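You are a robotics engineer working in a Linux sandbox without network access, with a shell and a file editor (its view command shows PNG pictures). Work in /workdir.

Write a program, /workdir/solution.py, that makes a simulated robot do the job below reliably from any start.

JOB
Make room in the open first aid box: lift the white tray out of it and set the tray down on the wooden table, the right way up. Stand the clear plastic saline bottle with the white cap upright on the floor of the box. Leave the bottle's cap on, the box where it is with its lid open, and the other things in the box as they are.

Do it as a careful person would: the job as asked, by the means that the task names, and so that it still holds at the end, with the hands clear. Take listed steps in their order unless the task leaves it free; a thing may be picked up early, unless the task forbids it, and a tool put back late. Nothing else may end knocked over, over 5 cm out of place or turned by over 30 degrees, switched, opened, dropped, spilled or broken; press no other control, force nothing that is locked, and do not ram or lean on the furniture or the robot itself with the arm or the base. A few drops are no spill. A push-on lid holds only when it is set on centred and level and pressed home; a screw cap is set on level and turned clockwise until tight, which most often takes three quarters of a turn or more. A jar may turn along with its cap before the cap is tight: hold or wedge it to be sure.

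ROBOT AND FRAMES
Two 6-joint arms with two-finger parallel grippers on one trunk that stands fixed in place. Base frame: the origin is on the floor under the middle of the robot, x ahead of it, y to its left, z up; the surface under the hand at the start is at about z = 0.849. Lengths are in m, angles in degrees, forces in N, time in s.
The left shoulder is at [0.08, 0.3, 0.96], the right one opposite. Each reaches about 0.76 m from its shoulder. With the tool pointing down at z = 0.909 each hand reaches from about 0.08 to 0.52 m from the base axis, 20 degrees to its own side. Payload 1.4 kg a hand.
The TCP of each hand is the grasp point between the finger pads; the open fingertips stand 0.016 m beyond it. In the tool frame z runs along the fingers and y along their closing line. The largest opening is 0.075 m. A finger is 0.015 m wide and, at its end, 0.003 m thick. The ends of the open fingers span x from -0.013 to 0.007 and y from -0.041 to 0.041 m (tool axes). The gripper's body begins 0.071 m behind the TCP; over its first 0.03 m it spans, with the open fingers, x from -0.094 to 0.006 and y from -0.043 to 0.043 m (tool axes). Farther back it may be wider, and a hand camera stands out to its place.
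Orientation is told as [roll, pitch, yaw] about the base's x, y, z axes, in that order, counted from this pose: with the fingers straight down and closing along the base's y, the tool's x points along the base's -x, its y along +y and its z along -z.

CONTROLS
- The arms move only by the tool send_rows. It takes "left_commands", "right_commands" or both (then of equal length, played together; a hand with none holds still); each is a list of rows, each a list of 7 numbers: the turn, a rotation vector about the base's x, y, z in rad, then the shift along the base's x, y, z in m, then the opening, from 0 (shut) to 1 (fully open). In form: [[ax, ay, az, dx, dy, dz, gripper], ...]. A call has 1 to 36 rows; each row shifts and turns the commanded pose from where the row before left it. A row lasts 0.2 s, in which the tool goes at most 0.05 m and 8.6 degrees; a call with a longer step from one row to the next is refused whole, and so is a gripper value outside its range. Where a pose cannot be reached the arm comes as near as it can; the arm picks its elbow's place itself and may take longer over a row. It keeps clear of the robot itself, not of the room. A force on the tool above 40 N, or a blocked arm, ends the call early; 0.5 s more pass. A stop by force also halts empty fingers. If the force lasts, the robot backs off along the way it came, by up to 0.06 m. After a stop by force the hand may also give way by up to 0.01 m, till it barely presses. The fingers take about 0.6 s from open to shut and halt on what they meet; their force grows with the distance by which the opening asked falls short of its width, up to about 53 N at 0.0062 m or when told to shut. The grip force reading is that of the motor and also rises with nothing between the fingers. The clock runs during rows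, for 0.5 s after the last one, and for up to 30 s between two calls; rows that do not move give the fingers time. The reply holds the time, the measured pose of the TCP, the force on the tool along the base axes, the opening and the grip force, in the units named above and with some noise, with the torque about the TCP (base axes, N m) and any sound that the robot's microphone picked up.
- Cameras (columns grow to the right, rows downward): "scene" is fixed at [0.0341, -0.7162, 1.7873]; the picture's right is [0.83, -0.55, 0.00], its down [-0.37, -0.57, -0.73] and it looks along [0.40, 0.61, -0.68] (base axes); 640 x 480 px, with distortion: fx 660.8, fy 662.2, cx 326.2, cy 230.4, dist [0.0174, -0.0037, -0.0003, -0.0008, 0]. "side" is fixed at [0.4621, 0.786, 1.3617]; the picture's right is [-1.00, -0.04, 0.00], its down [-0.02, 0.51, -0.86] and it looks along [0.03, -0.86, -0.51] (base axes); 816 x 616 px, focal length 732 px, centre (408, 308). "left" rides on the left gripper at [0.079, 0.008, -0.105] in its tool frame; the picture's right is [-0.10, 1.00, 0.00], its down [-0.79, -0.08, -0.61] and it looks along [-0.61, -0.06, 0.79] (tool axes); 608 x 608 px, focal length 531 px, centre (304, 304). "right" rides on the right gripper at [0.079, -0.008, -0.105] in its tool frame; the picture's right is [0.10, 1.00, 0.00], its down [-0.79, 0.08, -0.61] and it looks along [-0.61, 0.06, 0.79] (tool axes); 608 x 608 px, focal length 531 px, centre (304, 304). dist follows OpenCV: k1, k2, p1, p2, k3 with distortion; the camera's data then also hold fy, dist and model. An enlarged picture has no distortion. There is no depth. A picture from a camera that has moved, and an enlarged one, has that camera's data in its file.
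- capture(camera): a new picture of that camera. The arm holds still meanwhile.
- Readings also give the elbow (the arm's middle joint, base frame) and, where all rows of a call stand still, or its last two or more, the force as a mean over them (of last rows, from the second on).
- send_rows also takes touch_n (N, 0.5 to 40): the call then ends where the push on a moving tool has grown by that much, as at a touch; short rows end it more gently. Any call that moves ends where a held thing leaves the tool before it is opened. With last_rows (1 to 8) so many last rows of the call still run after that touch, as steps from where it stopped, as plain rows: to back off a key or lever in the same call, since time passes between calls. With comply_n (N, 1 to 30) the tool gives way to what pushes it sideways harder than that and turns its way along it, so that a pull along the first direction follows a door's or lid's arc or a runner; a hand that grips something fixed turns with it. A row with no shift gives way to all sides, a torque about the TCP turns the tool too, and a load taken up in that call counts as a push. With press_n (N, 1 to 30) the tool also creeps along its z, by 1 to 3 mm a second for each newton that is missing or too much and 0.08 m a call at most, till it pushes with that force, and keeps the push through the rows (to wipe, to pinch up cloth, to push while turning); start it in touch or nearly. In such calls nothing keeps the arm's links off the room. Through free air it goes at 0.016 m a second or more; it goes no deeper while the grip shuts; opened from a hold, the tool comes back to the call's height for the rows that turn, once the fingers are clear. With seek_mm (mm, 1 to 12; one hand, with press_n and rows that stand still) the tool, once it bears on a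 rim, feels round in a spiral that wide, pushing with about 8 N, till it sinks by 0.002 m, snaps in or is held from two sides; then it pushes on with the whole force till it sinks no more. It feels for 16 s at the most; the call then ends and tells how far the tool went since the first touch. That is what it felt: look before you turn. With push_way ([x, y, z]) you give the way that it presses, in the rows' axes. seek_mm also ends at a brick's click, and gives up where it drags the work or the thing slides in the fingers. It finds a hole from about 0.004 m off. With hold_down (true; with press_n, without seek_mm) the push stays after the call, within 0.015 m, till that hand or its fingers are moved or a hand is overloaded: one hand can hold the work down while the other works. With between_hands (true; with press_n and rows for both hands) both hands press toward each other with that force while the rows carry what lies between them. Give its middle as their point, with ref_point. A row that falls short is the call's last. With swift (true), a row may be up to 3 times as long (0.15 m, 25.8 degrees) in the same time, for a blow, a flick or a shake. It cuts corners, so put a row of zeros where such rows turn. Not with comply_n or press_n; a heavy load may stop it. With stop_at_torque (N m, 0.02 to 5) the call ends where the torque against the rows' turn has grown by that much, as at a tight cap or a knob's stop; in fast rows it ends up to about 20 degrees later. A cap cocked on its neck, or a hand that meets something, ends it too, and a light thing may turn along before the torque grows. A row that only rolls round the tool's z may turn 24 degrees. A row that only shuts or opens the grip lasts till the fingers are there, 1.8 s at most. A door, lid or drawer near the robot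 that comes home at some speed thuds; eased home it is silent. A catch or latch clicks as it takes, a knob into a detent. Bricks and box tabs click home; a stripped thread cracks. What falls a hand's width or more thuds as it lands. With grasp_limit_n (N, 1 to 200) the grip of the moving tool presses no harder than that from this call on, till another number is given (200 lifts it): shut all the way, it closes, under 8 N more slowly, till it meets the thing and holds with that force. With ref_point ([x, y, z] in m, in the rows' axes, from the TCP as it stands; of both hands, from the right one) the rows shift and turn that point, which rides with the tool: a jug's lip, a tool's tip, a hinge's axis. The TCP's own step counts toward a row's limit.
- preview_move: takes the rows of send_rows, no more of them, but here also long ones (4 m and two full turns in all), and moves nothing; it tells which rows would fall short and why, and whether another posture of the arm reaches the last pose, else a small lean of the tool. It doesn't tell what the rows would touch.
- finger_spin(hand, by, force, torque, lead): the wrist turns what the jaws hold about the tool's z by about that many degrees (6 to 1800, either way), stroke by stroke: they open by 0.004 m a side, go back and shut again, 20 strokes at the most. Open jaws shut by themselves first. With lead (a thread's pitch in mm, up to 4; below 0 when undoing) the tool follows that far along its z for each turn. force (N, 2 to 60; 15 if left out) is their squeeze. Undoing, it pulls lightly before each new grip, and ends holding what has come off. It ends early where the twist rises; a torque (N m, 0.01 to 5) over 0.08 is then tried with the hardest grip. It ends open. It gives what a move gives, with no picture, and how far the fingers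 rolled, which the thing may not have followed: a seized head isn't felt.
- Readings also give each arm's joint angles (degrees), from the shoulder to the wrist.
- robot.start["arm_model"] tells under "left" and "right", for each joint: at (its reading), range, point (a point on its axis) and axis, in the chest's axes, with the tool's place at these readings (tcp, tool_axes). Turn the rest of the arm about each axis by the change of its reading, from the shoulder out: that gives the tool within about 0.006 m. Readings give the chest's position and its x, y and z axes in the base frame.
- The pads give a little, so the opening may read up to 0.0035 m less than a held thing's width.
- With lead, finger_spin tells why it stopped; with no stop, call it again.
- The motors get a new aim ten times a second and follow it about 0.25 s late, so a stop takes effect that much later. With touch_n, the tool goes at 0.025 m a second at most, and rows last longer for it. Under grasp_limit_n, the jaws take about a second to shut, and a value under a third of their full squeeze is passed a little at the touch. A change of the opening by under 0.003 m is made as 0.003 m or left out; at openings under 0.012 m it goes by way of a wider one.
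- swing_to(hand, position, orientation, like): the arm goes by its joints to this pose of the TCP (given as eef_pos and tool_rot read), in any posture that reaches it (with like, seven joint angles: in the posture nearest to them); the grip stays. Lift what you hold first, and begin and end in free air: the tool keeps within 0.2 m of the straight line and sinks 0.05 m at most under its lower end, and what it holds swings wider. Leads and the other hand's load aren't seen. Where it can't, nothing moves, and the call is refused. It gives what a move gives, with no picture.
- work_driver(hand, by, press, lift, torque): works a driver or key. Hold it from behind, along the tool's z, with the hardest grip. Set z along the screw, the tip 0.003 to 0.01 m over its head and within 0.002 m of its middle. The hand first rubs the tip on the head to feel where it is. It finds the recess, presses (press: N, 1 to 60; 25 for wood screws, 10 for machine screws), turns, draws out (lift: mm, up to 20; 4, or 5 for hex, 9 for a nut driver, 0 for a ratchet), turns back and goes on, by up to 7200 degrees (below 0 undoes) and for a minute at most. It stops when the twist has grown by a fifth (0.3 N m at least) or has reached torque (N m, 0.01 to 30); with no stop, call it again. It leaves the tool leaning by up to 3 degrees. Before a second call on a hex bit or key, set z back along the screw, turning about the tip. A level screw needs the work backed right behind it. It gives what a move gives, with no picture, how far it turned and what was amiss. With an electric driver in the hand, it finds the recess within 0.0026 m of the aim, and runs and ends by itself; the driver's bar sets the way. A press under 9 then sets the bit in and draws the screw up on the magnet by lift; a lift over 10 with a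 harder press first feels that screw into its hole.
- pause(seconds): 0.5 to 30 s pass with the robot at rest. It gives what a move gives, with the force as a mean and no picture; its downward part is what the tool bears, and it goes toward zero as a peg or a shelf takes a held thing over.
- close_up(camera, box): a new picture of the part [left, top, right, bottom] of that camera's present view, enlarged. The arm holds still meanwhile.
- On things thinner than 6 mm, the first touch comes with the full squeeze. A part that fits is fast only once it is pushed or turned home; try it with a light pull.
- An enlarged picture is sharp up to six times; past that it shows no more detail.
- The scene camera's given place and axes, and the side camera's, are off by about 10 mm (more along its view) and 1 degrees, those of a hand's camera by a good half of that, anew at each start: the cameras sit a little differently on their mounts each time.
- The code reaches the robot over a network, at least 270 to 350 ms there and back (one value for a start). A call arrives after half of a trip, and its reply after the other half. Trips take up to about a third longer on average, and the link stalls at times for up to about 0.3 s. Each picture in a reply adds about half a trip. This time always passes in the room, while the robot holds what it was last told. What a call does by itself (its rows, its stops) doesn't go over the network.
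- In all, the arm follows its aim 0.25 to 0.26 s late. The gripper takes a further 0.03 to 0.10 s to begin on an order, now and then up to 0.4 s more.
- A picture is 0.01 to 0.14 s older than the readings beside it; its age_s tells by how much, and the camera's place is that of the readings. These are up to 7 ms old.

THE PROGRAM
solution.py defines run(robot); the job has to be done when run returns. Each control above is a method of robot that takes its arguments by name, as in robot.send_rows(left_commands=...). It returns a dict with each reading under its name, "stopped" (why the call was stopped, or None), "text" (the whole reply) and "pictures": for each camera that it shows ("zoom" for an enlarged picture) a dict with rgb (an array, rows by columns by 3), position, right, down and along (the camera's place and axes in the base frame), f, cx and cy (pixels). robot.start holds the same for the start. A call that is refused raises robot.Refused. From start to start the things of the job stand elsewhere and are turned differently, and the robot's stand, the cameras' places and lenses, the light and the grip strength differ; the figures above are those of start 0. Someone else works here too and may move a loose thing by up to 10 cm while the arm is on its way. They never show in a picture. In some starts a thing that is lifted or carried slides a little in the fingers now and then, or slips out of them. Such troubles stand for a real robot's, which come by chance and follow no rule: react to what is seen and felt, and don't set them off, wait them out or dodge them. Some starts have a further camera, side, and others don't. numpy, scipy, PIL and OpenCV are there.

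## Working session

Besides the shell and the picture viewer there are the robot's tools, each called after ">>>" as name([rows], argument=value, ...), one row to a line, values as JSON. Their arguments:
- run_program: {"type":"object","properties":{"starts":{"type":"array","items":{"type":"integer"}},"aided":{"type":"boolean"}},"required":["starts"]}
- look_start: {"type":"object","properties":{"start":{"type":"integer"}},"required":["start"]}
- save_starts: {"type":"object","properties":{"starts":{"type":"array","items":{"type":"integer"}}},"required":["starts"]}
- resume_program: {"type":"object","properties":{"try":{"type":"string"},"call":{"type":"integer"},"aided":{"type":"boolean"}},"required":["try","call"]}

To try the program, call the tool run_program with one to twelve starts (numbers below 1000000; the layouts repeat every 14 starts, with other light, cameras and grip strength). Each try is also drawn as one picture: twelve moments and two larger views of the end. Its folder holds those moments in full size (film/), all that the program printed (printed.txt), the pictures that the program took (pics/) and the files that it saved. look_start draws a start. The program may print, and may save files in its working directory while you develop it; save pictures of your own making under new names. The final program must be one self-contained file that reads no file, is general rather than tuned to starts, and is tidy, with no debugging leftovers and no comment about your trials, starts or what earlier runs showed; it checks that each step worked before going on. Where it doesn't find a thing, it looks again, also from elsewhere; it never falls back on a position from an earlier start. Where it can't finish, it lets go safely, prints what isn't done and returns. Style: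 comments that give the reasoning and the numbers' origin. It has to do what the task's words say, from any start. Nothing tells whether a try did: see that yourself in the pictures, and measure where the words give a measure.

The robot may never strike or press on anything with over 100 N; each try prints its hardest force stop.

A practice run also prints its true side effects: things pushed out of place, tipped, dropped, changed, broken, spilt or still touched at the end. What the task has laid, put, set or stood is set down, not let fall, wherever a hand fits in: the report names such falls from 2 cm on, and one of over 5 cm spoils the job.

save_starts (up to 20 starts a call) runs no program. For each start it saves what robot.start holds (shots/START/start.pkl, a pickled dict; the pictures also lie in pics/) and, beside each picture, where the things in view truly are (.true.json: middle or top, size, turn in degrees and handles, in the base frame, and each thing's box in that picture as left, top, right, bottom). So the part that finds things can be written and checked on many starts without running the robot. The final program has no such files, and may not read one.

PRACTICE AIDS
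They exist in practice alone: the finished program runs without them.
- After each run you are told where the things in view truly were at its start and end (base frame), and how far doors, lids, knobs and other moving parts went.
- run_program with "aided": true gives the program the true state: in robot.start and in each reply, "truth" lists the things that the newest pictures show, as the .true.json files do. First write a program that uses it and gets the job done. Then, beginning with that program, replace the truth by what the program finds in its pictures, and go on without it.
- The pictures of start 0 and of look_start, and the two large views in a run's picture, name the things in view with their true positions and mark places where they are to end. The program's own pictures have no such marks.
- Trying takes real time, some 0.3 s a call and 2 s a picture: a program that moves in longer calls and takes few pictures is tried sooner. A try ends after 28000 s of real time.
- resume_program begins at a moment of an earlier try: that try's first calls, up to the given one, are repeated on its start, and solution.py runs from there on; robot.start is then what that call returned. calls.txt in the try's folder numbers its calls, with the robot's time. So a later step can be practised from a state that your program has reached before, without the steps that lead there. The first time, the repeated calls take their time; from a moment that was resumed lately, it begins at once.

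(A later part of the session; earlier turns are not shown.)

```bash
cd /workdir/dev; ls; wc -l src/*; cat mk.sh; cat src/00_doc.py src/10_geometry.py src/20_shapes.py
```

```text
_all.py
ba.py
base.py
bot.py
bundle.py
devlog.py
ds.py
e1.py
e2.py
ed.py
f1.py
fing.py
fr.pkl
fr.py
fr2.py
fr3.py
k0.py
k1.py
lib.py
m1.py
m2.py
m3.py
m4.py
m5.py
mk.sh
mv.py
p1.py
pm.py
rf.py
rfb.py
src
src_v1
st.py
sv.py
t1.py
t2.py
t3.py
t4.py
t5.py
t6.py
util.py
vf.py
    1 src/00_doc.py
   91 src/10_geometry.py
  195 src/20_shapes.py
  121 src/30_picture.py
  101 src/40_arm.py
  340 src/50_world.py
  181 src/60_space.py
  141 src/70_body.py
  161 src/80_eyes.py
  132 src/85_plans.py
  223 src/90_job.py
 1687 total
#!/bin/bash
# mk.sh [dev|noside|final]
cd /workdir/dev
cat src/*.py > ../solution.py
if [ "$1" != final ]; then
  if [ "$1" = noside ]; then echo "NOSIDE=True" >> ../solution.py; else echo "NOSIDE=False" >> ../solution.py; fi
  cat devlog.py >> ../solution.py
fi
python3 -m py_compile ../solution.py && wc -l ../solution.py
"""Lift the tray out of the first aid box, then stand the saline bottle in the box."""
from collections import namedtuple
from functools import cache, cached_property
from itertools import product

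import cv2
import numpy as np
from numpy.linalg import inv, norm
from scipy import ndimage
from scipy.spatial.distance import cdist
from scipy.spatial.transform import Rotation

# ----------------------------------------------------------------------------
# Poses are 4 x 4 matrices, lengths are in m, angles in degrees unless they are
# rotation vectors.
# ----------------------------------------------------------------------------

MM = 0.001
UP = np.array([0.0, 0.0, 1.0])
TOOL_DOWN = np.diag([-1.0, 1.0, -1.0])  # the tool's axes at roll = pitch = yaw = 0


def rotation(vector):
    return cv2.Rodrigues(np.asarray(vector, float))[0]


def rotation_vector(matrix):
    return Rotation.from_matrix(matrix).as_rotvec()


def turn(axis, degrees):
    return rotation(np.eye(3)["xyz".index(axis)] * np.radians(degrees))


def pose(axes=np.eye(3), at=(0, 0, 0)):
    result = np.eye(4)
    result[:3, :3], result[:3, 3] = axes, at
    return result


def carry(frame, points):
    """Points given in a frame, told in that frame's parent."""
    return np.asarray(points) @ frame[:3, :3].T + frame[:3, 3]


def shifted(frame, by):
    return pose(frame[:3, :3], frame[:3, 3] + by)


def twist(six):
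    """The pose made of a rotation vector and a shift."""
    return pose(rotation(six[:3]), six[3:])


def untwist(frame):
    return np.r_[rotation_vector(frame[:3, :3]), frame[:3, 3]]


def step_between(a, b):
    """The turn and shift from pose a to pose b in base axes, as a row takes them."""
    return np.r_[rotation_vector(b[:3, :3] @ a[:3, :3].T), b[:3, 3] - a[:3, 3]]


def stepped(frame, step):
    return pose(rotation(step[:3]) @ frame[:3, :3], frame[:3, 3] + step[3:])


def spread(degrees, metres):
    """Covariance of a twist from the standard deviations of its turn and shift."""
    return np.diag(np.r_[np.radians(degrees) * np.ones(3), metres * np.ones(3)] ** 2)


def spread_about(pivot, covariance):
    """The covariance of a twist about a pivot, as that of a twist about the pivot's parent."""
    axes = pivot[:3, :3]
    lever = np.block([[axes, 0 * axes], [np.cross(pivot[:3, 3], axes.T).T, axes]])
    return lever @ covariance @ lever.T


def heading(vector):
    return np.degrees(np.arctan2(vector[1], vector[0]))


def tilt_of(frame):
    return np.degrees(np.arccos(np.clip(frame[2, 2], -1, 1)))


def tool_axes(yaw, lean):
    """Fingers closing level, leaning from straight down toward the heading yaw."""
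    return turn("z", yaw) @ turn("y", -lean) @ TOOL_DOWN


# ----------------------------------------------------------------------------
# The things' shapes. Their dimensions (here in mm) are measured from pictures.
#
# Each frame has its origin in the middle of the thing's underside and z up. The
# box's x points to the hinge; the tray's y points to its rounded end.
#
# An edge point is a row [point, tangent, signed]. A signed edge is brighter on
# the left of its tangent: faces that look up catch more light than walls do,
# and that tells apart the many parallel edges of white things.
# ----------------------------------------------------------------------------

BOX_EXTRA = 53.4    # each outline's half length is this much over its half width
BOX_BOW = 0.032     # the ends bow: the corners stand back by this part of the length
BOX_FLOOR, BOX_LEDGE, BOX_RIM = 3 * MM, 92 * MM, 123 * MM
TRAY_SEAT = 65      # from the box's middle to the seated tray's
TRAY_HEIGHT, DIVIDER_Y = 31 * MM, -26.2 * MM
BOTTLE_Z = np.array([3, 60, 72, 82, 92, 102, 110, 117, 121]) * MM
BOTTLE_R = np.array([24.3, 24.4, 23.9, 23.2, 21.7, 19.6, 16.2, 13.0, 12.0]) * MM
BOTTLE_RADIUS, BOTTLE_HEIGHT = 24.5 * MM, 141.5 * MM
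CAP_RADIUS, CAP_FOOT = 14.3 * MM, 124.6 * MM
# A finger's outline as its hand's camera sees it, in tool axes, y from the pad.
FINGER = np.array([(6.4, 21.5, -47.8), (6.0, 7.0, -12.5), (5.9, 2.1, 15.1), (4.3, 0, 15.9),
                   (-7.9, 0, 15.3), (-33.4, 0.5, -17.4), (-60, 3.8, -38.8)])
FULL_GAP = 0.075


def curve(corners, bright=0, spacing=6):
    """Edge points along a polyline in mm; bright is 1 for its left, -1 for its right."""
    corners = np.array(corners, float)
    run = np.r_[0, np.cumsum(norm(np.diff(corners, axis=0), axis=1))]
    count = int(run[-1] / spacing) + 1
    at = (np.arange(count) + 0.5) * run[-1] / count
    points, ahead = (np.stack([np.interp(s, run, c) for c in corners.T], 1)
                     for s in (at, at + 0.01))
    return np.c_[points * MM, (ahead - points) * 100 * (bright or 1), np.full(count, abs(bright))]


def box_ring(half_width, radius, z, bright=0, y=0):
    """One of the level outlines of the box or the tray, anticlockwise."""
    corners = []
    for k, signs in enumerate([(1, 1), (-1, 1), (-1, -1), (1, -1)]):
        angles = (k + np.linspace(0, 1, 12)) * np.pi / 2
        middle = np.array([half_width - radius, half_width + BOX_EXTRA - radius]) * signs
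        corners += list(middle + radius * np.c_[np.cos(angles), np.sin(angles)])
    across, along = np.array(corners + corners[:1]).T
    along = along * (1 - BOX_BOW * (across / half_width) ** 2)
    return curve(np.c_[across, along + y, np.full(len(along), z)], bright)


def circle(radius, z, spacing):
    angles = np.linspace(0, 2 * np.pi, 73)
    return curve(np.c_[radius * np.cos(angles), radius * np.sin(angles), np.full(73, z)],
                 spacing=spacing)


def ring_width(points):
    """Half width of the box's outline that passes through each point."""
    x, y = np.abs(points[..., 0]), np.abs(points[..., 1])
    core = 42 * MM  # half width less corner radius, about the same at every height
    y = y / (1 - BOX_BOW * np.minimum(x / 0.075, 1) ** 2) - BOX_EXTRA * MM
    return core + block_distance(np.stack([x, y], -1), [-core] * 2, [core] * 2)


def block_distance(points, low, high):
    """Signed distance from a block given by two opposite corners."""
    out = np.maximum(np.subtract(low, points), np.subtract(points, high))
    return norm(np.maximum(out, 0), axis=-1) + np.minimum(out.max(-1), 0)


def facing(ring, eye):
    """How far the eye stands outside a ring's wall, per height above the ring."""
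    sight = eye - ring[:, :3]
    return (sight[:, 0] * ring[:, 4] - sight[:, 1] * ring[:, 3]) / (np.abs(sight[:, 2]) + 1e-6)


class Box:
    RIM_INSIDE = box_ring(76.1, 34, 120.8, -1)
    RIM_OUTSIDE, FLANGE = box_ring(83.1, 38, 122.7), box_ring(83.3, 38, 119.8)
    LEDGE = np.vstack([box_ring(68, 29, 91.6, -1), box_ring(73.4, 32.3, 92.3, 1)])
    FOOT = box_ring(65.3, 27.5, 1)
    MIDDLE, SIZE = (0, 0, 0.07), 0.16  # a ball that holds it

    @classmethod
    def edges(cls, eye):
        def passes(ring, z):  # the ring width at which the lines of sight cross a height
            points = ring[:, :3]
            return ring_width(points + (eye - points) * (z - points[:, 2:]) / (eye[2] - points[:, 2:]))

        # The outline against the background is the rim's far side, the flange where
        # it is seen edge-on, and the near part of the foot that the flange leaves free.
        outline = np.vstack([cls.RIM_OUTSIDE[facing(cls.RIM_OUTSIDE, eye) < -0.4],
                             cls.FLANGE[np.abs(facing(cls.FLANGE, eye) + 0.05) < 0.15]])
        hinges = (outline[:, 0] > 0) & (np.abs(np.abs(outline[:, 1]) - 0.067) < 0.03)
        return np.vstack([
            cls.RIM_INSIDE, outline[~hinges], cls.LEDGE[passes(cls.LEDGE, BOX_RIM) < 0.073],
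            cls.FOOT[(facing(cls.FOOT, eye) > 0.15) & (passes(cls.FOOT, 0.11) > 0.088)]])

    @staticmethod
    def distance(points):
        """From the walls: the part below the ledge, and the part above with the flange."""
        section = np.stack([ring_width(points), points[..., 2]], -1)
        return np.minimum(block_distance(section, (0.063, 0), (0.070, BOX_LEDGE)),
                          block_distance(section, (0.075, BOX_LEDGE), (0.086, BOX_RIM)))

    @staticmethod
    def fittings_distance(points):
        """From the contents, which end below the ledge, and from the lid with its latch."""
        contents = np.maximum(ring_width(points) - 0.066, points[..., 2] - 0.08)
        lid = (points - (0.094, 0, BOX_RIM)) @ turn("y", 25)  # it stands open by 115 degrees
        return np.min([contents, block_distance(lid, (-0.006, -0.14, 0), (0.04, 0.14, 0.185)),
                       block_distance(lid, (-0.035, -0.04, 0.16), (0, 0.04, 0.185))], axis=0)


class Tray:
    # The walls' tops are bright strips 2 mm wide: an edge for either side.
    WALL = np.vstack([box_ring(72.3 + s, 32.2 + s, 30.7, s, -0.5 - TRAY_SEAT) for s in (1, -1)])
    STRAIGHT = np.vstack([curve(line, s, 4.5) for s in (1, -1) for line in (
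        [(-72, -62.4 - s, 30.7), (72, -62.4 - s, 30.7)],
        [(-70, DIVIDER_Y / MM - s, 28.3), (70, DIVIDER_Y / MM - s, 28.3)],
        [(s, -23, 26.4), (s, 59, 26.4)])])
    FOOT = np.vstack([box_ring(70.4, 31.5, 0.7, y=-TRAY_SEAT),
                      curve([(-70, -60.8, 0.7), (70, -60.8, 0.7)])])
    MIDDLE, SIZE = (0, 0, 0.015), 0.1

    @classmethod
    def edges(cls, eye):
        edges = np.vstack([cls.WALL, cls.STRAIGHT, cls.FOOT[facing(cls.FOOT, eye) > 0.25]])
        return edges[edges[:, 1] > -0.064]  # the rings end at the straight wall

    @staticmethod
    def distance(points):
        plan = np.maximum(ring_width(points + (0, TRAY_SEAT * MM, 0)) - 0.0745,
                          -0.0635 - points[..., 1])
        return block_distance(np.stack([plan, points[..., 2]], -1), (-1, 0), (0, TRAY_HEIGHT))


class Bottle:
    CAP_TOP = circle(14.1, 141, 2.5)
    # The cap's lower edge, the label's upper edge and the foot.
    HOOPS = np.vstack([circle(14.3, 124.6, 2.5), circle(24.4, 58.4, 5), circle(24, 2.9, 4)])
    MIDDLE, SIZE = (0, 0, 0.07), 0.08

    @classmethod
    def edges(cls, eye):
        z = np.r_[np.arange(6, 119, 2.5), np.arange(126, 141, 1.5)] * MM
        body = z < CAP_FOOT
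        radius = np.where(body, np.interp(z, BOTTLE_Z, BOTTLE_R), CAP_RADIUS)
        slope = body * (np.interp(z + MM, BOTTLE_Z, BOTTLE_R) - radius) / MM
        # The outline runs where the line of sight grazes the surface of revolution.
        grazing = (radius + slope * (eye[2] - z)) / np.hypot(*eye[:2])
        parts = [cls.CAP_TOP[(facing(cls.CAP_TOP, eye) > 0) | (eye[2] > BOTTLE_HEIGHT)],
                 cls.HOOPS[facing(cls.HOOPS, eye) > 0]]
        for side in (1, -1):
            angle = np.arctan2(eye[1], eye[0]) + side * np.arccos(np.clip(grazing, -1, 1))
            outward = np.c_[np.cos(angle), np.sin(angle)]
            outline = np.c_[outward * radius[:, None], z, outward * slope[:, None],
                            np.ones(len(z)), np.zeros(len(z))]
            parts.append(outline[np.abs(grazing) < 0.95])
        return np.vstack(parts)

    @staticmethod
    def distance(points):
        z = points[..., 2]
        radius = np.maximum(np.interp(z, BOTTLE_Z, BOTTLE_R), CAP_RADIUS)
        section = np.stack([norm(points[..., :2], axis=-1) - radius, z], -1)
        return block_distance(section, (-1, 0), (0, BOTTLE_HEIGHT))


SHAPES = {"box": Box, "tray": Tray, "bottle": Bottle}


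def finger_edges(gap):
    """Both fingers' outlines; they are darker than whatever lies behind them."""
    return np.vstack([curve((FINGER + (0, gap / MM / 2, 0)) * (1, side, 1), -side, 2)
                      for side in (1, -1)])


def balls_along(corners, radius, spacing):
    """Balls [centre, radius] in m, strung along a polyline in mm."""
    centres = np.vstack([curve(corners, spacing=spacing)[:, :3], np.array(corners) * MM])
    return np.c_[centres, np.full(len(centres), radius * MM)]


def carry_balls(frame, balls):
    return np.c_[carry(frame, balls[:, :3]), balls[:, 3]]


# What a carried thing takes up, for planning the way.
LOAD_BALLS = {
    "tray": balls_along([(-60, -50, 15), (60, -50, 15), (60, 45, 15), (-60, 45, 15),
                         (-60, -50, 15), (60, 45, 15)], 17, 14),
    "bottle": np.vstack([balls_along([(0, 0, 24), (0, 0, 100)], 25, 15),
                         balls_along(circle(24, 0, 14)[:, :3] / MM, 0, 20)])}
```

```bash
cd /workdir/dev; cat src/30_picture.py src/40_arm.py
```

```text
# ----------------------------------------------------------------------------
# Pictures, and fitting a thing's edges to them.
# ----------------------------------------------------------------------------

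class Picture:
    """A picture with its lens."""

    DIRECTIONS = 16  # edge directions told apart in the coarse search

    def __init__(self, camera, data):
        self.camera, self.rgb = camera, np.asarray(data["rgb"])
        self.focal = np.array([data["f"], data.get("fy", data["f"])])
        self.centre = np.array([data["cx"], data["cy"]]) - 0.5  # pixel centres
        self.distortion = data.get("dist")
        self.size = np.array(self.rgb.shape[1::-1])
        # Logarithms make contrast independent of exposure and colour cast; the
        # offset keeps the grain of dark areas from passing for edges.
        smooth = cv2.GaussianBlur(self.rgb.astype(np.float32), (0, 0), 0.7) + 15
        red, green, blue = np.log(smooth).transpose(2, 0, 1)
        yellow = cv2.GaussianBlur((red + green) / 2 - blue, (0, 0), 0.7)
        planes = np.dstack([np.log(smooth.mean(2)), 0.7 * yellow])
        self.slopes = np.dstack([cv2.Sobel(planes, -1, 1, 0, scale=1 / 8),
                                 cv2.Sobel(planes, -1, 0, 1, scale=1 / 8)])

    def halved(self):
        """The same view with half the pixels each way."""
        (f, fy), (cx, cy) = self.focal / 2, (self.centre + 0.5) / 2
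        rgb = cv2.resize(self.rgb, None, fx=0.5, fy=0.5, interpolation=cv2.INTER_AREA)
        return Picture(self.camera, dict(rgb=rgb, f=f, fy=fy, cx=cx, cy=cy, dist=self.distortion))

    def project(self, points):
        """Pixels of points given in the camera's frame."""
        depth = np.maximum(points[..., 2], 0.005)
        x, y = points[..., 0] / depth, points[..., 1] / depth
        if self.distortion is not None:
            k1, k2, p1, p2, k3 = self.distortion
            r2 = np.minimum(x * x + y * y, 1.0)  # the polynomial holds in view only
            radial = 1 + r2 * (k1 + r2 * (k2 + r2 * k3)) + 2 * (p1 * y + p2 * x)
            x, y = x * radial + p2 * r2, y * radial + p1 * r2
        return np.stack([x, y], -1) * self.focal + self.centre

    def contains(self, pixels):
        return np.all((pixels > 2) & (pixels < self.size - 3), axis=-1)

    def outline(self, frame, edges):
        """Pixels of edge points, and the normals that point to their left."""
        pixels = self.project(carry(frame, edges[:, :3]))
        along = self.project(carry(frame, edges[:, :3] + 1e-4 * edges[:, 3:6])) - pixels
        along /= norm(along, axis=1, keepdims=True) + 1e-12
        return pixels, along[:, ::-1] * [1, -1]

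    @staticmethod
    def edge_strength(slopes, nx, ny, signed):
        """0 to 1: how clearly the slopes show an edge with this normal."""
        across = slopes[..., :2] * nx + slopes[..., 2:] * ny
        along = slopes[..., :2] * ny - slopes[..., 2:] * nx
        # Slope along the edge counts against it, which silences grain and clutter.
        brighter = across[..., 0] - 1.5 * np.abs(along[..., 0])
        different = (np.hypot(across[..., 0], across[..., 1])
                     - 1.5 * np.hypot(along[..., 0], along[..., 1]))
        slope = np.maximum(np.where(signed, brighter, different), 0)
        return slope / (slope + 0.03)  # white on white has about 3 % a pixel

    def profiles(self, pixels, normals, edges, offsets):
        """Edge strength at the offsets along each point's normal."""
        places = pixels[:, None] + offsets[:, None] * normals[:, None]
        slopes = cv2.remap(self.slopes, places.astype(np.float32), None, cv2.INTER_LINEAR)
        return self.edge_strength(slopes, normals[:, None, :1], normals[:, None, 1:],
                                  edges[:, 6:] > 0)

    @cached_property
    def coarse_maps(self):
        """Edge strength by kind and direction, widened to forgive about 3 pixels."""
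        maps = np.zeros((2, self.DIRECTIONS, *self.rgb.shape[:2]), np.uint8)
        for signed, k in product((0, 1), range(self.DIRECTIONS)):
            angle = 2 * np.pi * k / self.DIRECTIONS
            strength = self.edge_strength(self.slopes, float(np.cos(angle)),
                                          float(np.sin(angle)), signed)
            wide = cv2.dilate(cv2.GaussianBlur(strength, (0, 0), 1), np.ones((5, 5)))
            maps[signed, k, 1:-1, 1:-1] = 255 * cv2.GaussianBlur(wide, (0, 0), 2)[1:-1, 1:-1]
        return maps

    def coarse_scores(self, frame, edges, moves):
        """Rough match of the edges at a pose, for each set of small point shifts."""
        normals = self.outline(frame, edges)[1]
        direction = np.rint(heading(normals.T) * self.DIRECTIONS / 360).astype(int)
        pixels = self.project(carry(frame, edges[:, :3]) + moves)
        pixels = np.clip(np.rint(pixels), 0, self.size - 1).astype(int)
        return self.coarse_maps[edges[:, 6].astype(int), direction,
                                pixels[..., 1], pixels[..., 0]].mean(1) / 255

    def pull(self, frame, edges, reach):
        """Normal equations of the twist that draws the edges onto those within reach."""
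        pixels, normals = self.outline(frame, edges)
        offsets = np.linspace(-1, 1, 8 * int(reach) + 9) * (2.5 * reach + 1.5)
        weights = (self.profiles(pixels, normals, edges, offsets) ** 2
                   * np.exp(-0.5 * (offsets / reach) ** 2))
        total = weights.sum(1)
        wanted = weights @ offsets / (total + 1e-9)
        slide = np.stack([((self.project(carry(frame @ twist(d), edges[:, :3])) - pixels)
                           * normals).sum(1) for d in np.eye(6) * 1e-5]) / 1e-5
        # Neighbouring points err together, so each counts as good to 2 pixels and 1.5 mm only.
        noise = np.hypot(2, 1.5 * MM * self.focal[0] / carry(frame, edges[:, :3])[:, 2])
        weighted = slide * total / (total + 0.3) / noise ** 2
        return weighted @ slide.T, weighted @ wanted

    def match(self, frame, edges):
        """How much more edge the picture has on these edges than a few pixels beside them."""
        pixels, normals = self.outline(frame, edges)
        offsets = np.add.outer([0, -11, -8, -5, 5, 8, 11], [-0.8, 0, 0.8])
        strength = self.profiles(pixels, normals, edges, offsets.ravel())
        strength = strength.reshape(-1, *offsets.shape).max(2).mean(0)
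        return strength[0] - strength[1:].mean()

    def colours(self, points):
        """Mean colour round each point of the camera's frame."""
        pixels = np.clip(np.rint(self.project(points)), 0, self.size - 1).astype(int)
        smooth = cv2.GaussianBlur(self.rgb.astype(np.float32), (0, 0), 1.2)
        return smooth[pixels[:, 1], pixels[:, 0]] + 1


# ----------------------------------------------------------------------------
# An arm's kinematics and bulk.
# ----------------------------------------------------------------------------

@cache
def hand_balls(gap_mm):
    """Balls that cover the hand, in the tool's frame."""
    parts = [balls_along([(-44, 0, -85), (-44, 0, -200)], 31, 25),  # wrist
             balls_along([(-90, 0, -166), (-110, 0, -166)], 42, 25),  # its motor
             balls_along([(-15, 0, -118), (85, 0, -118)], 12, 15),  # camera rod
             balls_along([(95, -8, -117), (95, 8, -117)], 19, 20),  # camera
             balls_along([(-8, -45, -72), (-8, 45, -72), (-80, 45, -72), (-80, -45, -72),
                          (-8, -45, -72)], 17, 20)]  # slide
    for side in (1, -1):
        ribs = np.array([(3, 19, -55), (3, 4, -12), (3, 1, 13), (-7, 1, 13), (-32, 3, -18),
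                         (-88, 8, -50), (-88, 19, -55), (3, 19, -55)])
        parts.append(balls_along((ribs + (0, gap_mm / 2, 0)) * (1, side, 1), 4, 12))
    return np.vstack(parts)


class Arm:
    JOINTS = [0, 1, 3, 4, 5, 6]  # the third of the seven readings is no joint
    # From arm_model: where the last two axes cross (tool frame), that point's
    # distance from the wrist's pitch axis, the upper arm, and the cranked forearm.
    WRIST, WRIST_DROP, UPPER, FORE = (-0.044, 0, -0.1663), 0.074, 0.264, (0.245, 0.06)

    def __init__(self, hand, start):
        model = start["arm_model"][hand]
        chest = np.array(start["chest position"])
        self.hand, self.side = hand, 1 if hand == "left" else -1
        self.home, self.limits, self.points, self.axes = (
            np.array(model[key], float)[self.JOINTS] for key in ("at", "range", "point", "axis"))
        self.points += chest
        self.limits[2, 0] = 28  # the elbow is straight at 14, and weak near there
        self.limits[4] = 25, 155  # farther out the wrist's axes line up
        self.home_tool = pose(Rotation.from_matrix(np.transpose(model["tool_axes"])).as_matrix(),
                              chest + model["tcp"])
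        self.base = np.r_[self.points[0, :2], self.points[1, 2]]

    def read_joints(self, reading):
        return np.array(reading[f"{self.hand}_joint angles"])[self.JOINTS]

    def read_gap(self, reading):
        return reading[f"{self.hand}_finger_gap"]

    def read_squeeze(self, reading):
        return reading[f"{self.hand}_gripper_force"]

    def links(self, joints):
        """How each link has moved from its home pose."""
        moves = [np.eye(4)]
        for point, axis, angle in zip(self.points, self.axes, np.radians(joints - self.home)):
            about = rotation(axis * angle)
            moves.append(moves[-1] @ pose(about, point - about @ point))
        return moves[1:]

    def tool(self, joints):
        return self.links(joints)[-1] @ self.home_tool

    def levers(self, joints):
        """The torque on each joint from a newton of weight at the TCP."""
        links = self.links(joints)
        tcp = (links[-1] @ self.home_tool)[:3, 3]
        return np.array([link[:3, :3] @ axis @ np.cross(UP, tcp - carry(link, point))
                         for link, axis, point in zip(links, self.axes, self.points)])

    def joints(self, tool, spare=0.0):
        """The elbow-up posture for a tool pose, spare degrees within the limits, or None."""
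        wrist = carry(tool, self.WRIST) - self.base
        swing = heading(wrist)
        axes = turn("z", -swing) @ tool[:3, :3]
        lean = heading((-axes[2, 2], axes[0, 2]))
        sideways = np.degrees(np.arcsin(np.clip(axes[1, 2], -1, 1)))
        roll = heading(((turn("y", -lean) @ turn("x", sideways)).T @ axes @ TOOL_DOWN)[:, 0])
        shoulder = norm(self.points[1, :2] - self.points[0, :2])
        out = np.hypot(*wrist[:2]) - shoulder - self.WRIST_DROP * np.sin(np.radians(lean))
        up = wrist[2] + self.WRIST_DROP * np.cos(np.radians(lean))
        fore = np.hypot(*self.FORE)
        cosine = (out ** 2 + up ** 2 - self.UPPER ** 2 - fore ** 2) / (2 * self.UPPER * fore)
        if abs(cosine) > 1:
            return None
        bend = np.arccos(cosine)
        lift = heading((up, out)) - heading((self.UPPER + fore * cosine, fore * np.sin(bend)))
        elbow = np.degrees(bend) + heading(self.FORE)
        joints = np.array([-self.side * swing, lift, elbow, 180 - lean - lift - elbow,
                           90 + self.side * sideways, self.side * roll])
        return joints if self.slack(joints) >= spare else None

    def slack(self, joints):
        """Degrees to the nearest joint limit."""
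        return min(np.min(joints - self.limits[:, 0]), np.min(self.limits[:, 1] - joints))

    def balls(self, joints, gap):
        """Balls that cover the hand, the forearm and the upper arm's outer half."""
        links = self.links(joints)
        bones = [carry(links[k], self.points[k]) for k in (1, 2, 3)]
        centres = np.vstack([np.linspace(a, b, 7) for a, b in zip(bones, bones[1:])])[3:]
        return np.vstack([carry_balls(links[-1] @ self.home_tool, hand_balls(round(gap / MM))),
                          np.c_[centres, np.full(len(centres), 0.048)]])
```

```bash
cd /workdir/dev; cat src/50_world.py
```

```text
# ----------------------------------------------------------------------------
# What is where: one Kalman filter over the things, the cameras and the joints.
# ----------------------------------------------------------------------------

HANDS = ("left", "right")
TABLE_Z = 0.849  # about, says the task; the stand's height varies by a centimetre or so


def other_hand(hand):
    return HANDS[hand == "left"]


def on_top_spread(degrees, metres):
    """Uncertainty of a thing that stands on something level: it slides and turns only."""
    return spread((0.1, 0.1, degrees), np.array([metres, metres, 0.3 * MM]))


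class World:
    """Frames hang from parents, and each has six error terms in the filter's state.

    The box is rigid and stands level, so each sight of it tells where the camera
    truly is. That calibrates the cameras' mounts and the joints' offsets, and with
    them where the fingers truly are.
    """

    # Degrees: a joint's lasting offset, and its play and sag, which change with the
    # posture. Together they make the 2 to 6 degrees that the task names.
    OFFSET = np.array([0.5, 0.6, 0.6, 2.0, 2.0, 2.0])
    PLAY = np.array([0.15, 0.15, 0.15, 0.3, 0.4, 0.4])
    SIGHT_NOISE = spread(0.15, 0.5 * MM)  # what the shapes themselves are off by
    # The least match that counts as seeing a thing, beyond that of its surroundings.
    SEEN = 0.22
    FOUND = 0.29  # a search tries many places, so its best has to match better

    def __init__(self, start):
        self.arms = {hand: Arm(hand, start) for hand in HANDS}
        self.reading = start
        self.slots, self.links = {}, {}
        self.state, self.covariance = np.zeros(0), np.zeros((0, 0))
        self.put("table", None, pose(at=UP * TABLE_Z), spread(0, UP * 0.012))
        for hand in HANDS:
            self.believe(hand, np.diag(self.OFFSET ** 2))
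            self.believe(f"{hand} play", np.diag(self.PLAY ** 2))
        for camera, data in start["pictures"].items():
            axes = Rotation.from_matrix(np.c_[data["right"], data["down"], data["along"]])
            # The task gives 1 degree and 10 mm, more along the view; half that on a hand.
            doubt = spread(1.0, np.array([8, 8, 16]) * MM) / (4 if camera in HANDS else 1)
            self.put(f"{camera} camera", camera if camera in HANDS else None,
                     pose(axes.as_matrix(), data["position"]), doubt)

    # -- the filter

    def believe(self, name, covariance):
        """Start six error terms afresh."""
        if name not in self.slots:
            self.slots[name] = slice(len(self.state), len(self.state) + 6)
            self.state, self.covariance = np.pad(self.state, (0, 6)), np.pad(self.covariance, (0, 6))
        slot = self.slots[name]
        self.state[slot] = self.covariance[slot] = self.covariance[:, slot] = 0
        self.covariance[slot, slot] = covariance

    def put(self, name, parent, frame, covariance):
        """Hang a frame, given in the base frame, from a parent."""
        self.links[name] = parent, inv(self.frame(parent)) @ frame
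        self.believe(name, covariance)

    def take(self, hand, name):
        """From now on the thing goes with the hand."""
        self.put(name, hand, self.frame(name), 0)
        self.believe(name, self.leeway(name) / 4)

    def release(self, name, parent):
        """From now on the thing stands level on the table, or on the box's floor."""
        local = inv(self.frame(parent)) @ self.frame(name)
        level = pose(turn("z", heading(local[:, 0])), (*local[:2, 3], BOX_FLOOR * (parent == "box")))
        self.put(name, parent, self.frame(parent) @ level, on_top_spread(2, 3 * MM))

    def leeway(self, name):
        """How far a thing may have been nudged, or slid in the fingers, since last seen."""
        parent, frame = self.parent(name), self.frame(name)
        if (name, parent) == ("tray", "box"):  # it can only slide along the ledge
            return spread(0.2, np.array([0.4, 5, 0.3]) * MM)
        if parent in HANDS:
            return spread_about(inv(self.grip(name)), spread((3, 5, 3), 3 * MM))
        middle = inv(frame) @ pose(at=carry(frame, SHAPES[name].MIDDLE))
        return spread_about(middle, spread(5, 5 * MM) if parent == "askew"
                            else on_top_spread(2, 5 * MM))

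    def forget(self, name):
        """A thing's place is no longer known, nor that of what it holds."""
        for thing in self.things():
            if name in (thing, self.parent(thing)):
                del self.links[thing]

    def things(self):
        return [name for name in SHAPES if name in self.links]

    def parent(self, name):
        """The table, the box or a hand; "askew" if it rests on edges; None if unknown."""
        return self.links.get(name, [None])[0]

    def load(self, hand):
        """The name of what the hand holds, or None."""
        return next((name for name in SHAPES if self.parent(name) == hand), None)

    def grip(self, name):
        """A held thing's pose in the tool's frame."""
        return inv(self.frame(self.parent(name))) @ self.frame(name)

    def joint_errors(self, hand, state=None):
        state = self.state if state is None else state
        return state[self.slots[hand]] + state[self.slots[f"{hand} play"]]

    def joints(self, hand, state=None):
        """The true joint angles."""
        return self.arms[hand].read_joints(self.reading) + self.joint_errors(hand, state)

    def frame(self, name, state=None):
        """The true pose of a hand, a camera or a thing."""
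        state = self.state if state is None else state
        if name in (None, "askew"):
            return np.eye(4)
        if name in HANDS:
            return self.arms[name].tool(self.joints(name, state))
        parent, nominal = self.links[name]
        return self.frame(parent, state) @ nominal @ twist(state[self.slots[name]])

    def follow(self, reading):
        """Take new readings. What is known of the play fades as the arm moves on."""
        for hand, arm in self.arms.items():
            kept = np.exp(-norm(arm.read_joints(reading) - arm.read_joints(self.reading)) / 80)
            slot = self.slots[f"{hand} play"]
            self.state[slot] *= kept
            self.covariance[slot] *= kept
            self.covariance[:, slot] *= kept
            self.covariance[slot, slot] += (1 - kept ** 2) * np.diag(self.PLAY ** 2)
        self.reading = reading

    def predict(self, picture, name):
        """A frame as the camera should see it, and how that depends on the state."""
        def seen(state):
            return inv(self.frame(f"{picture.camera} camera", state)) @ self.frame(name, state)

        expected = seen(self.state)
        changes = inv(expected) @ np.array([seen(self.state + d)
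                                            for d in np.eye(len(self.state)) * 1e-5])
        return expected, np.c_[rotation_vector(changes[:, :3, :3]), changes[:, :3, 3]].T / 1e-5

    def learn(self, name, slopes, information, evidence, leeway):
        """Update the state from a fit. If only a move of the thing explains it, allow that."""
        def solve(prior):
            found = np.linalg.solve(inv(prior) + information, evidence)
            return found, found @ evidence  # the latter is the drop in chi squared

        prior = slopes @ self.covariance @ slopes.T + self.SIGHT_NOISE
        if solve(prior + leeway)[1] - solve(prior)[1] > 25:  # five standard deviations
            self.covariance[self.slots[name], self.slots[name]] += leeway
            prior = slopes @ self.covariance @ slopes.T + self.SIGHT_NOISE
        gain = self.covariance @ slopes.T @ inv(prior)
        self.state += gain @ solve(prior)[0]
        self.covariance -= gain @ (prior - inv(inv(prior) + information)) @ gain.T
        self.covariance = (self.covariance + self.covariance.T) / 2

    # -- what hides what

    def arm_balls(self, hand):
        arm = self.arms[hand]
        return arm.balls(self.joints(hand), arm.read_gap(self.reading))

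    def hand_mask(self, picture):
        """The pixels of a hand camera's picture that show the hand itself."""
        hand = picture.camera
        tool = inv(self.frame(f"{hand} camera")) @ self.frame(hand)
        finger = np.vstack([[(6, 26, -70), (6, 23, -50)], FINGER, [(-90, 5, -62)]]) * MM
        finger += (0, self.arms[hand].read_gap(self.reading) / 2, 0)
        slide = np.array([(6, -90, -62), (6, 90, -62), (6, 90, -110), (6, -90, -110)]) * MM
        mask = np.zeros(picture.rgb.shape[:2], np.uint8)
        for corners in (finger, finger * (1, -1, 1), slide):
            cv2.fillPoly(mask, [np.rint(picture.project(carry(tool, corners))).astype(np.int32)], 1)
        return cv2.dilate(mask, np.ones((11, 11))) > 0

    def in_sight(self, picture, points, but=None):
        """Which points (base frame) lie in the picture, hidden by no arm and no other thing."""
        camera = self.frame(f"{picture.camera} camera")
        local = carry(inv(camera), points)
        pixels = picture.project(local)
        shown = picture.contains(pixels) & (local[:, 2] > 0.03)
        if picture.camera in HANDS:
            columns, rows = np.rint(pixels[shown]).astype(int).T
            shown[shown] = ~self.hand_mask(picture)[rows, columns]
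        lengths = norm(points - camera[:3, 3], axis=1, keepdims=True)
        rays = (points - camera[:3, 3]) / lengths
        for hand in set(HANDS) - {picture.camera}:
            balls = self.arm_balls(hand)
            centres = balls[:, :3] - camera[:3, 3]
            along = rays[shown] @ centres.T
            near = (centres ** 2).sum(1) - along ** 2 < (balls[:, 3] + 4 * MM) ** 2
            shown[shown] = ~np.any(near & (along > 0) & (along < lengths[shown]), axis=1)
        for name in set(self.things()) - {but}:
            # Walk up each line of sight, in steps finer than the box's wall is thick.
            walk = points[shown, None] - rays[shown, None] * np.arange(0.004, 0.22, 0.005)[:, None]
            depth = SHAPES[name].distance(carry(inv(self.frame(name)), walk))
            shown[shown] = np.all(depth > -0.5 * MM, axis=1)
        return shown

    # -- seeing things

    def fit(self, picture, edges_at, expected, doubt, tries=5):
        """Match edges to a picture near an expected pose.

        Returns the match's quality, and its information matrix and vector for the twist
        from the expected pose; None if too little of the thing is in sight.
        """
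        edges = edges_at(expected)
        if len(edges) < 20:
            return None
        # Poses drawn from the uncertainty are scored roughly; the best are refined.
        draws = np.random.default_rng(0).normal(size=(4000, 6)) @ np.linalg.cholesky(doubt).T
        draws *= np.linspace(0.2, 1.5, len(draws))[:, None]
        some = edges[::len(edges) // 150 + 1]
        moves = (Rotation.from_rotvec(draws[:, :3]).as_matrix() - np.eye(3)) @ some[:, :3].T
        moves = (moves.transpose(0, 2, 1) + draws[:, None, 3:]) @ expected[:3, :3].T
        order = np.argsort(-picture.coarse_scores(expected, some, moves))
        stiffness, fits = inv(doubt), []
        for first in [np.zeros(6), *draws[order[:tries]]]:
            frame = expected @ twist(first)
            for reaches in ((6, 5, 4, 4, 3, 3, 3), (2, 2, 2, 1.5, 1.5, 1.5, 1, 1, 1)):
                shown = edges_at(frame)
                if len(shown) < max(20, len(edges) // 2):
                    break
                for reach in reaches:
                    information, pull = picture.pull(frame, shown, reach)
                    so_far = untwist(inv(expected) @ frame)
                    frame = frame @ twist(np.linalg.solve(information + stiffness,
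                                                          pull - stiffness @ so_far))
            else:
                # A pose far out in the uncertainty has to match a little better.
                quality = picture.match(frame, shown) - 0.001 * so_far @ stiffness @ so_far
                fits.append((quality, information, information @ so_far + pull))
        return max(fits, key=lambda fit: fit[0], default=None)

    def fit_thing(self, picture, name, expected, doubt, tries):
        camera = self.frame(f"{picture.camera} camera")

        def edges_at(frame):
            edges = SHAPES[name].edges(inv(frame)[:3, 3])
            return edges[self.in_sight(picture, carry(camera @ frame, edges[:, :3]), name)]

        return self.fit(picture, edges_at, expected, doubt, tries)

    def share(self, picture, name):
        """The part of a thing's edges that the picture should show."""
        frame = self.frame(name)
        edges = SHAPES[name].edges(carry(inv(frame), self.frame(f"{picture.camera} camera")[:3, 3]))
        return self.in_sight(picture, carry(frame, edges[:, :3]), name).sum() / max(len(edges), 1)

    def sight(self, picture, name, stray=1):
        """Look for a thing where it should be, within stray times its leeway, and learn from it.

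        True if it is seen, False if it isn't there, None if the picture can't tell.
        """
        # A small piece of outline would match something else. A hand's camera is so near
        # that less of it will do.
        if self.share(picture, name) < (0.2 if picture.camera in HANDS else 0.4):
            return None
        expected, slopes = self.predict(picture, name)
        leeway = stray ** 2 * self.leeway(name)
        doubt = 2 * slopes @ self.covariance @ slopes.T + self.SIGHT_NOISE + leeway
        fit = self.fit_thing(picture, name, expected, doubt, 8)
        if fit is None or fit[0] < (self.FOUND if stray > 1 or name == "box" else self.SEEN):
            return False
        self.learn(name, slopes, *fit[1:], leeway)
        return True

    def sight_fingers(self, picture):
        """The fingers in a hand's own picture tell how its camera sits on the hand."""
        hand = picture.camera
        edges = finger_edges(self.arms[hand].read_gap(self.reading))
        expected, slopes = self.predict(picture, hand)
        fit = self.fit(picture,
                       lambda frame: edges[picture.contains(picture.outline(frame, edges)[0])],
                       expected, slopes @ self.covariance @ slopes.T + self.SIGHT_NOISE)
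        if fit is None or fit[0] < 0.5:  # black fingers stand out far better than white things
            return False
        self.learn(hand, slopes, *fit[1:], leeway=0)
        return True

    def guesses(self, picture, name, attitudes, low, high, tile=0.08):
        """Where over a part of the table a thing may be, in one of these attitudes."""
        shape, pitch = SHAPES[name], 0.005
        camera, table = self.frame(f"{picture.camera} camera"), self.frame("table")
        ticks = np.arange(-tile / 2, tile / 2, pitch)
        shifts = np.array([(x, y, 0) for x, y in product(ticks, ticks)])
        moves, found = (shifts @ camera[:3, :3])[:, None], []
        tiles = (np.arange(a + tile / 2, b + tile / 2, tile) for a, b in zip(low, high))
        for x, y in product(*tiles):
            best = (0, None)
            for attitude in attitudes:
                place = table @ shifted(attitude, (x, y, 0))
                frame = inv(camera) @ place
                if picture.contains(picture.project(carry(frame, shape.MIDDLE) + moves)).any():
                    edges = shape.edges(inv(frame)[:3, 3])
                    scores = picture.coarse_scores(frame, edges[::len(edges) // 130 + 1], moves)
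                    if scores.max() > best[0]:
                        best = scores.max(), shifted(place, shifts[scores.argmax()])
            if best[0]:
                found.append(best)
        return [place for _, place in sorted(found, key=lambda guess: -guess[0])[:12]]

    def adopt(self, picture, name, guesses):
        """Put a thing at the guess (a parent and a pose) that fits best, if it fits well."""
        def quality(parent, frame):
            self.put(name, parent, frame, 0)
            # A mostly hidden outline would match the rim of whatever hides it.
            if self.share(picture, name) < 0.5 or not self.colourless(picture, name):
                return 0
            expected, slopes = self.predict(picture, name)
            doubt = slopes @ self.covariance @ slopes.T + self.SIGHT_NOISE + self.leeway(name)
            fit = self.fit_thing(picture, name, expected, doubt, 2)
            # A thing that is free to tilt always fits a little better.
            return fit[0] - 0.05 * (parent == "askew") if fit else 0

        qualities = [quality(*guess) for guess in guesses]
        if max(qualities, default=0) >= self.FOUND:
            self.put(name, *guesses[np.argmax(qualities)], 0)
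            self.believe(name, 4 * self.leeway(name))
            if self.sight(picture, name):
                return True
        self.forget(name)
        return False

    def colourless(self, picture, name):
        """The saline bottle is clear above its label; a brown one or bare wood is not."""
        if name != "bottle":
            return True
        frame = inv(self.frame(f"{picture.camera} camera")) @ self.frame(name)
        red, _, blue = picture.colours(carry(frame, np.linspace(0.08, 0.115, 8)[:, None] * UP)).T
        return np.median(red / blue) < 1.3
```

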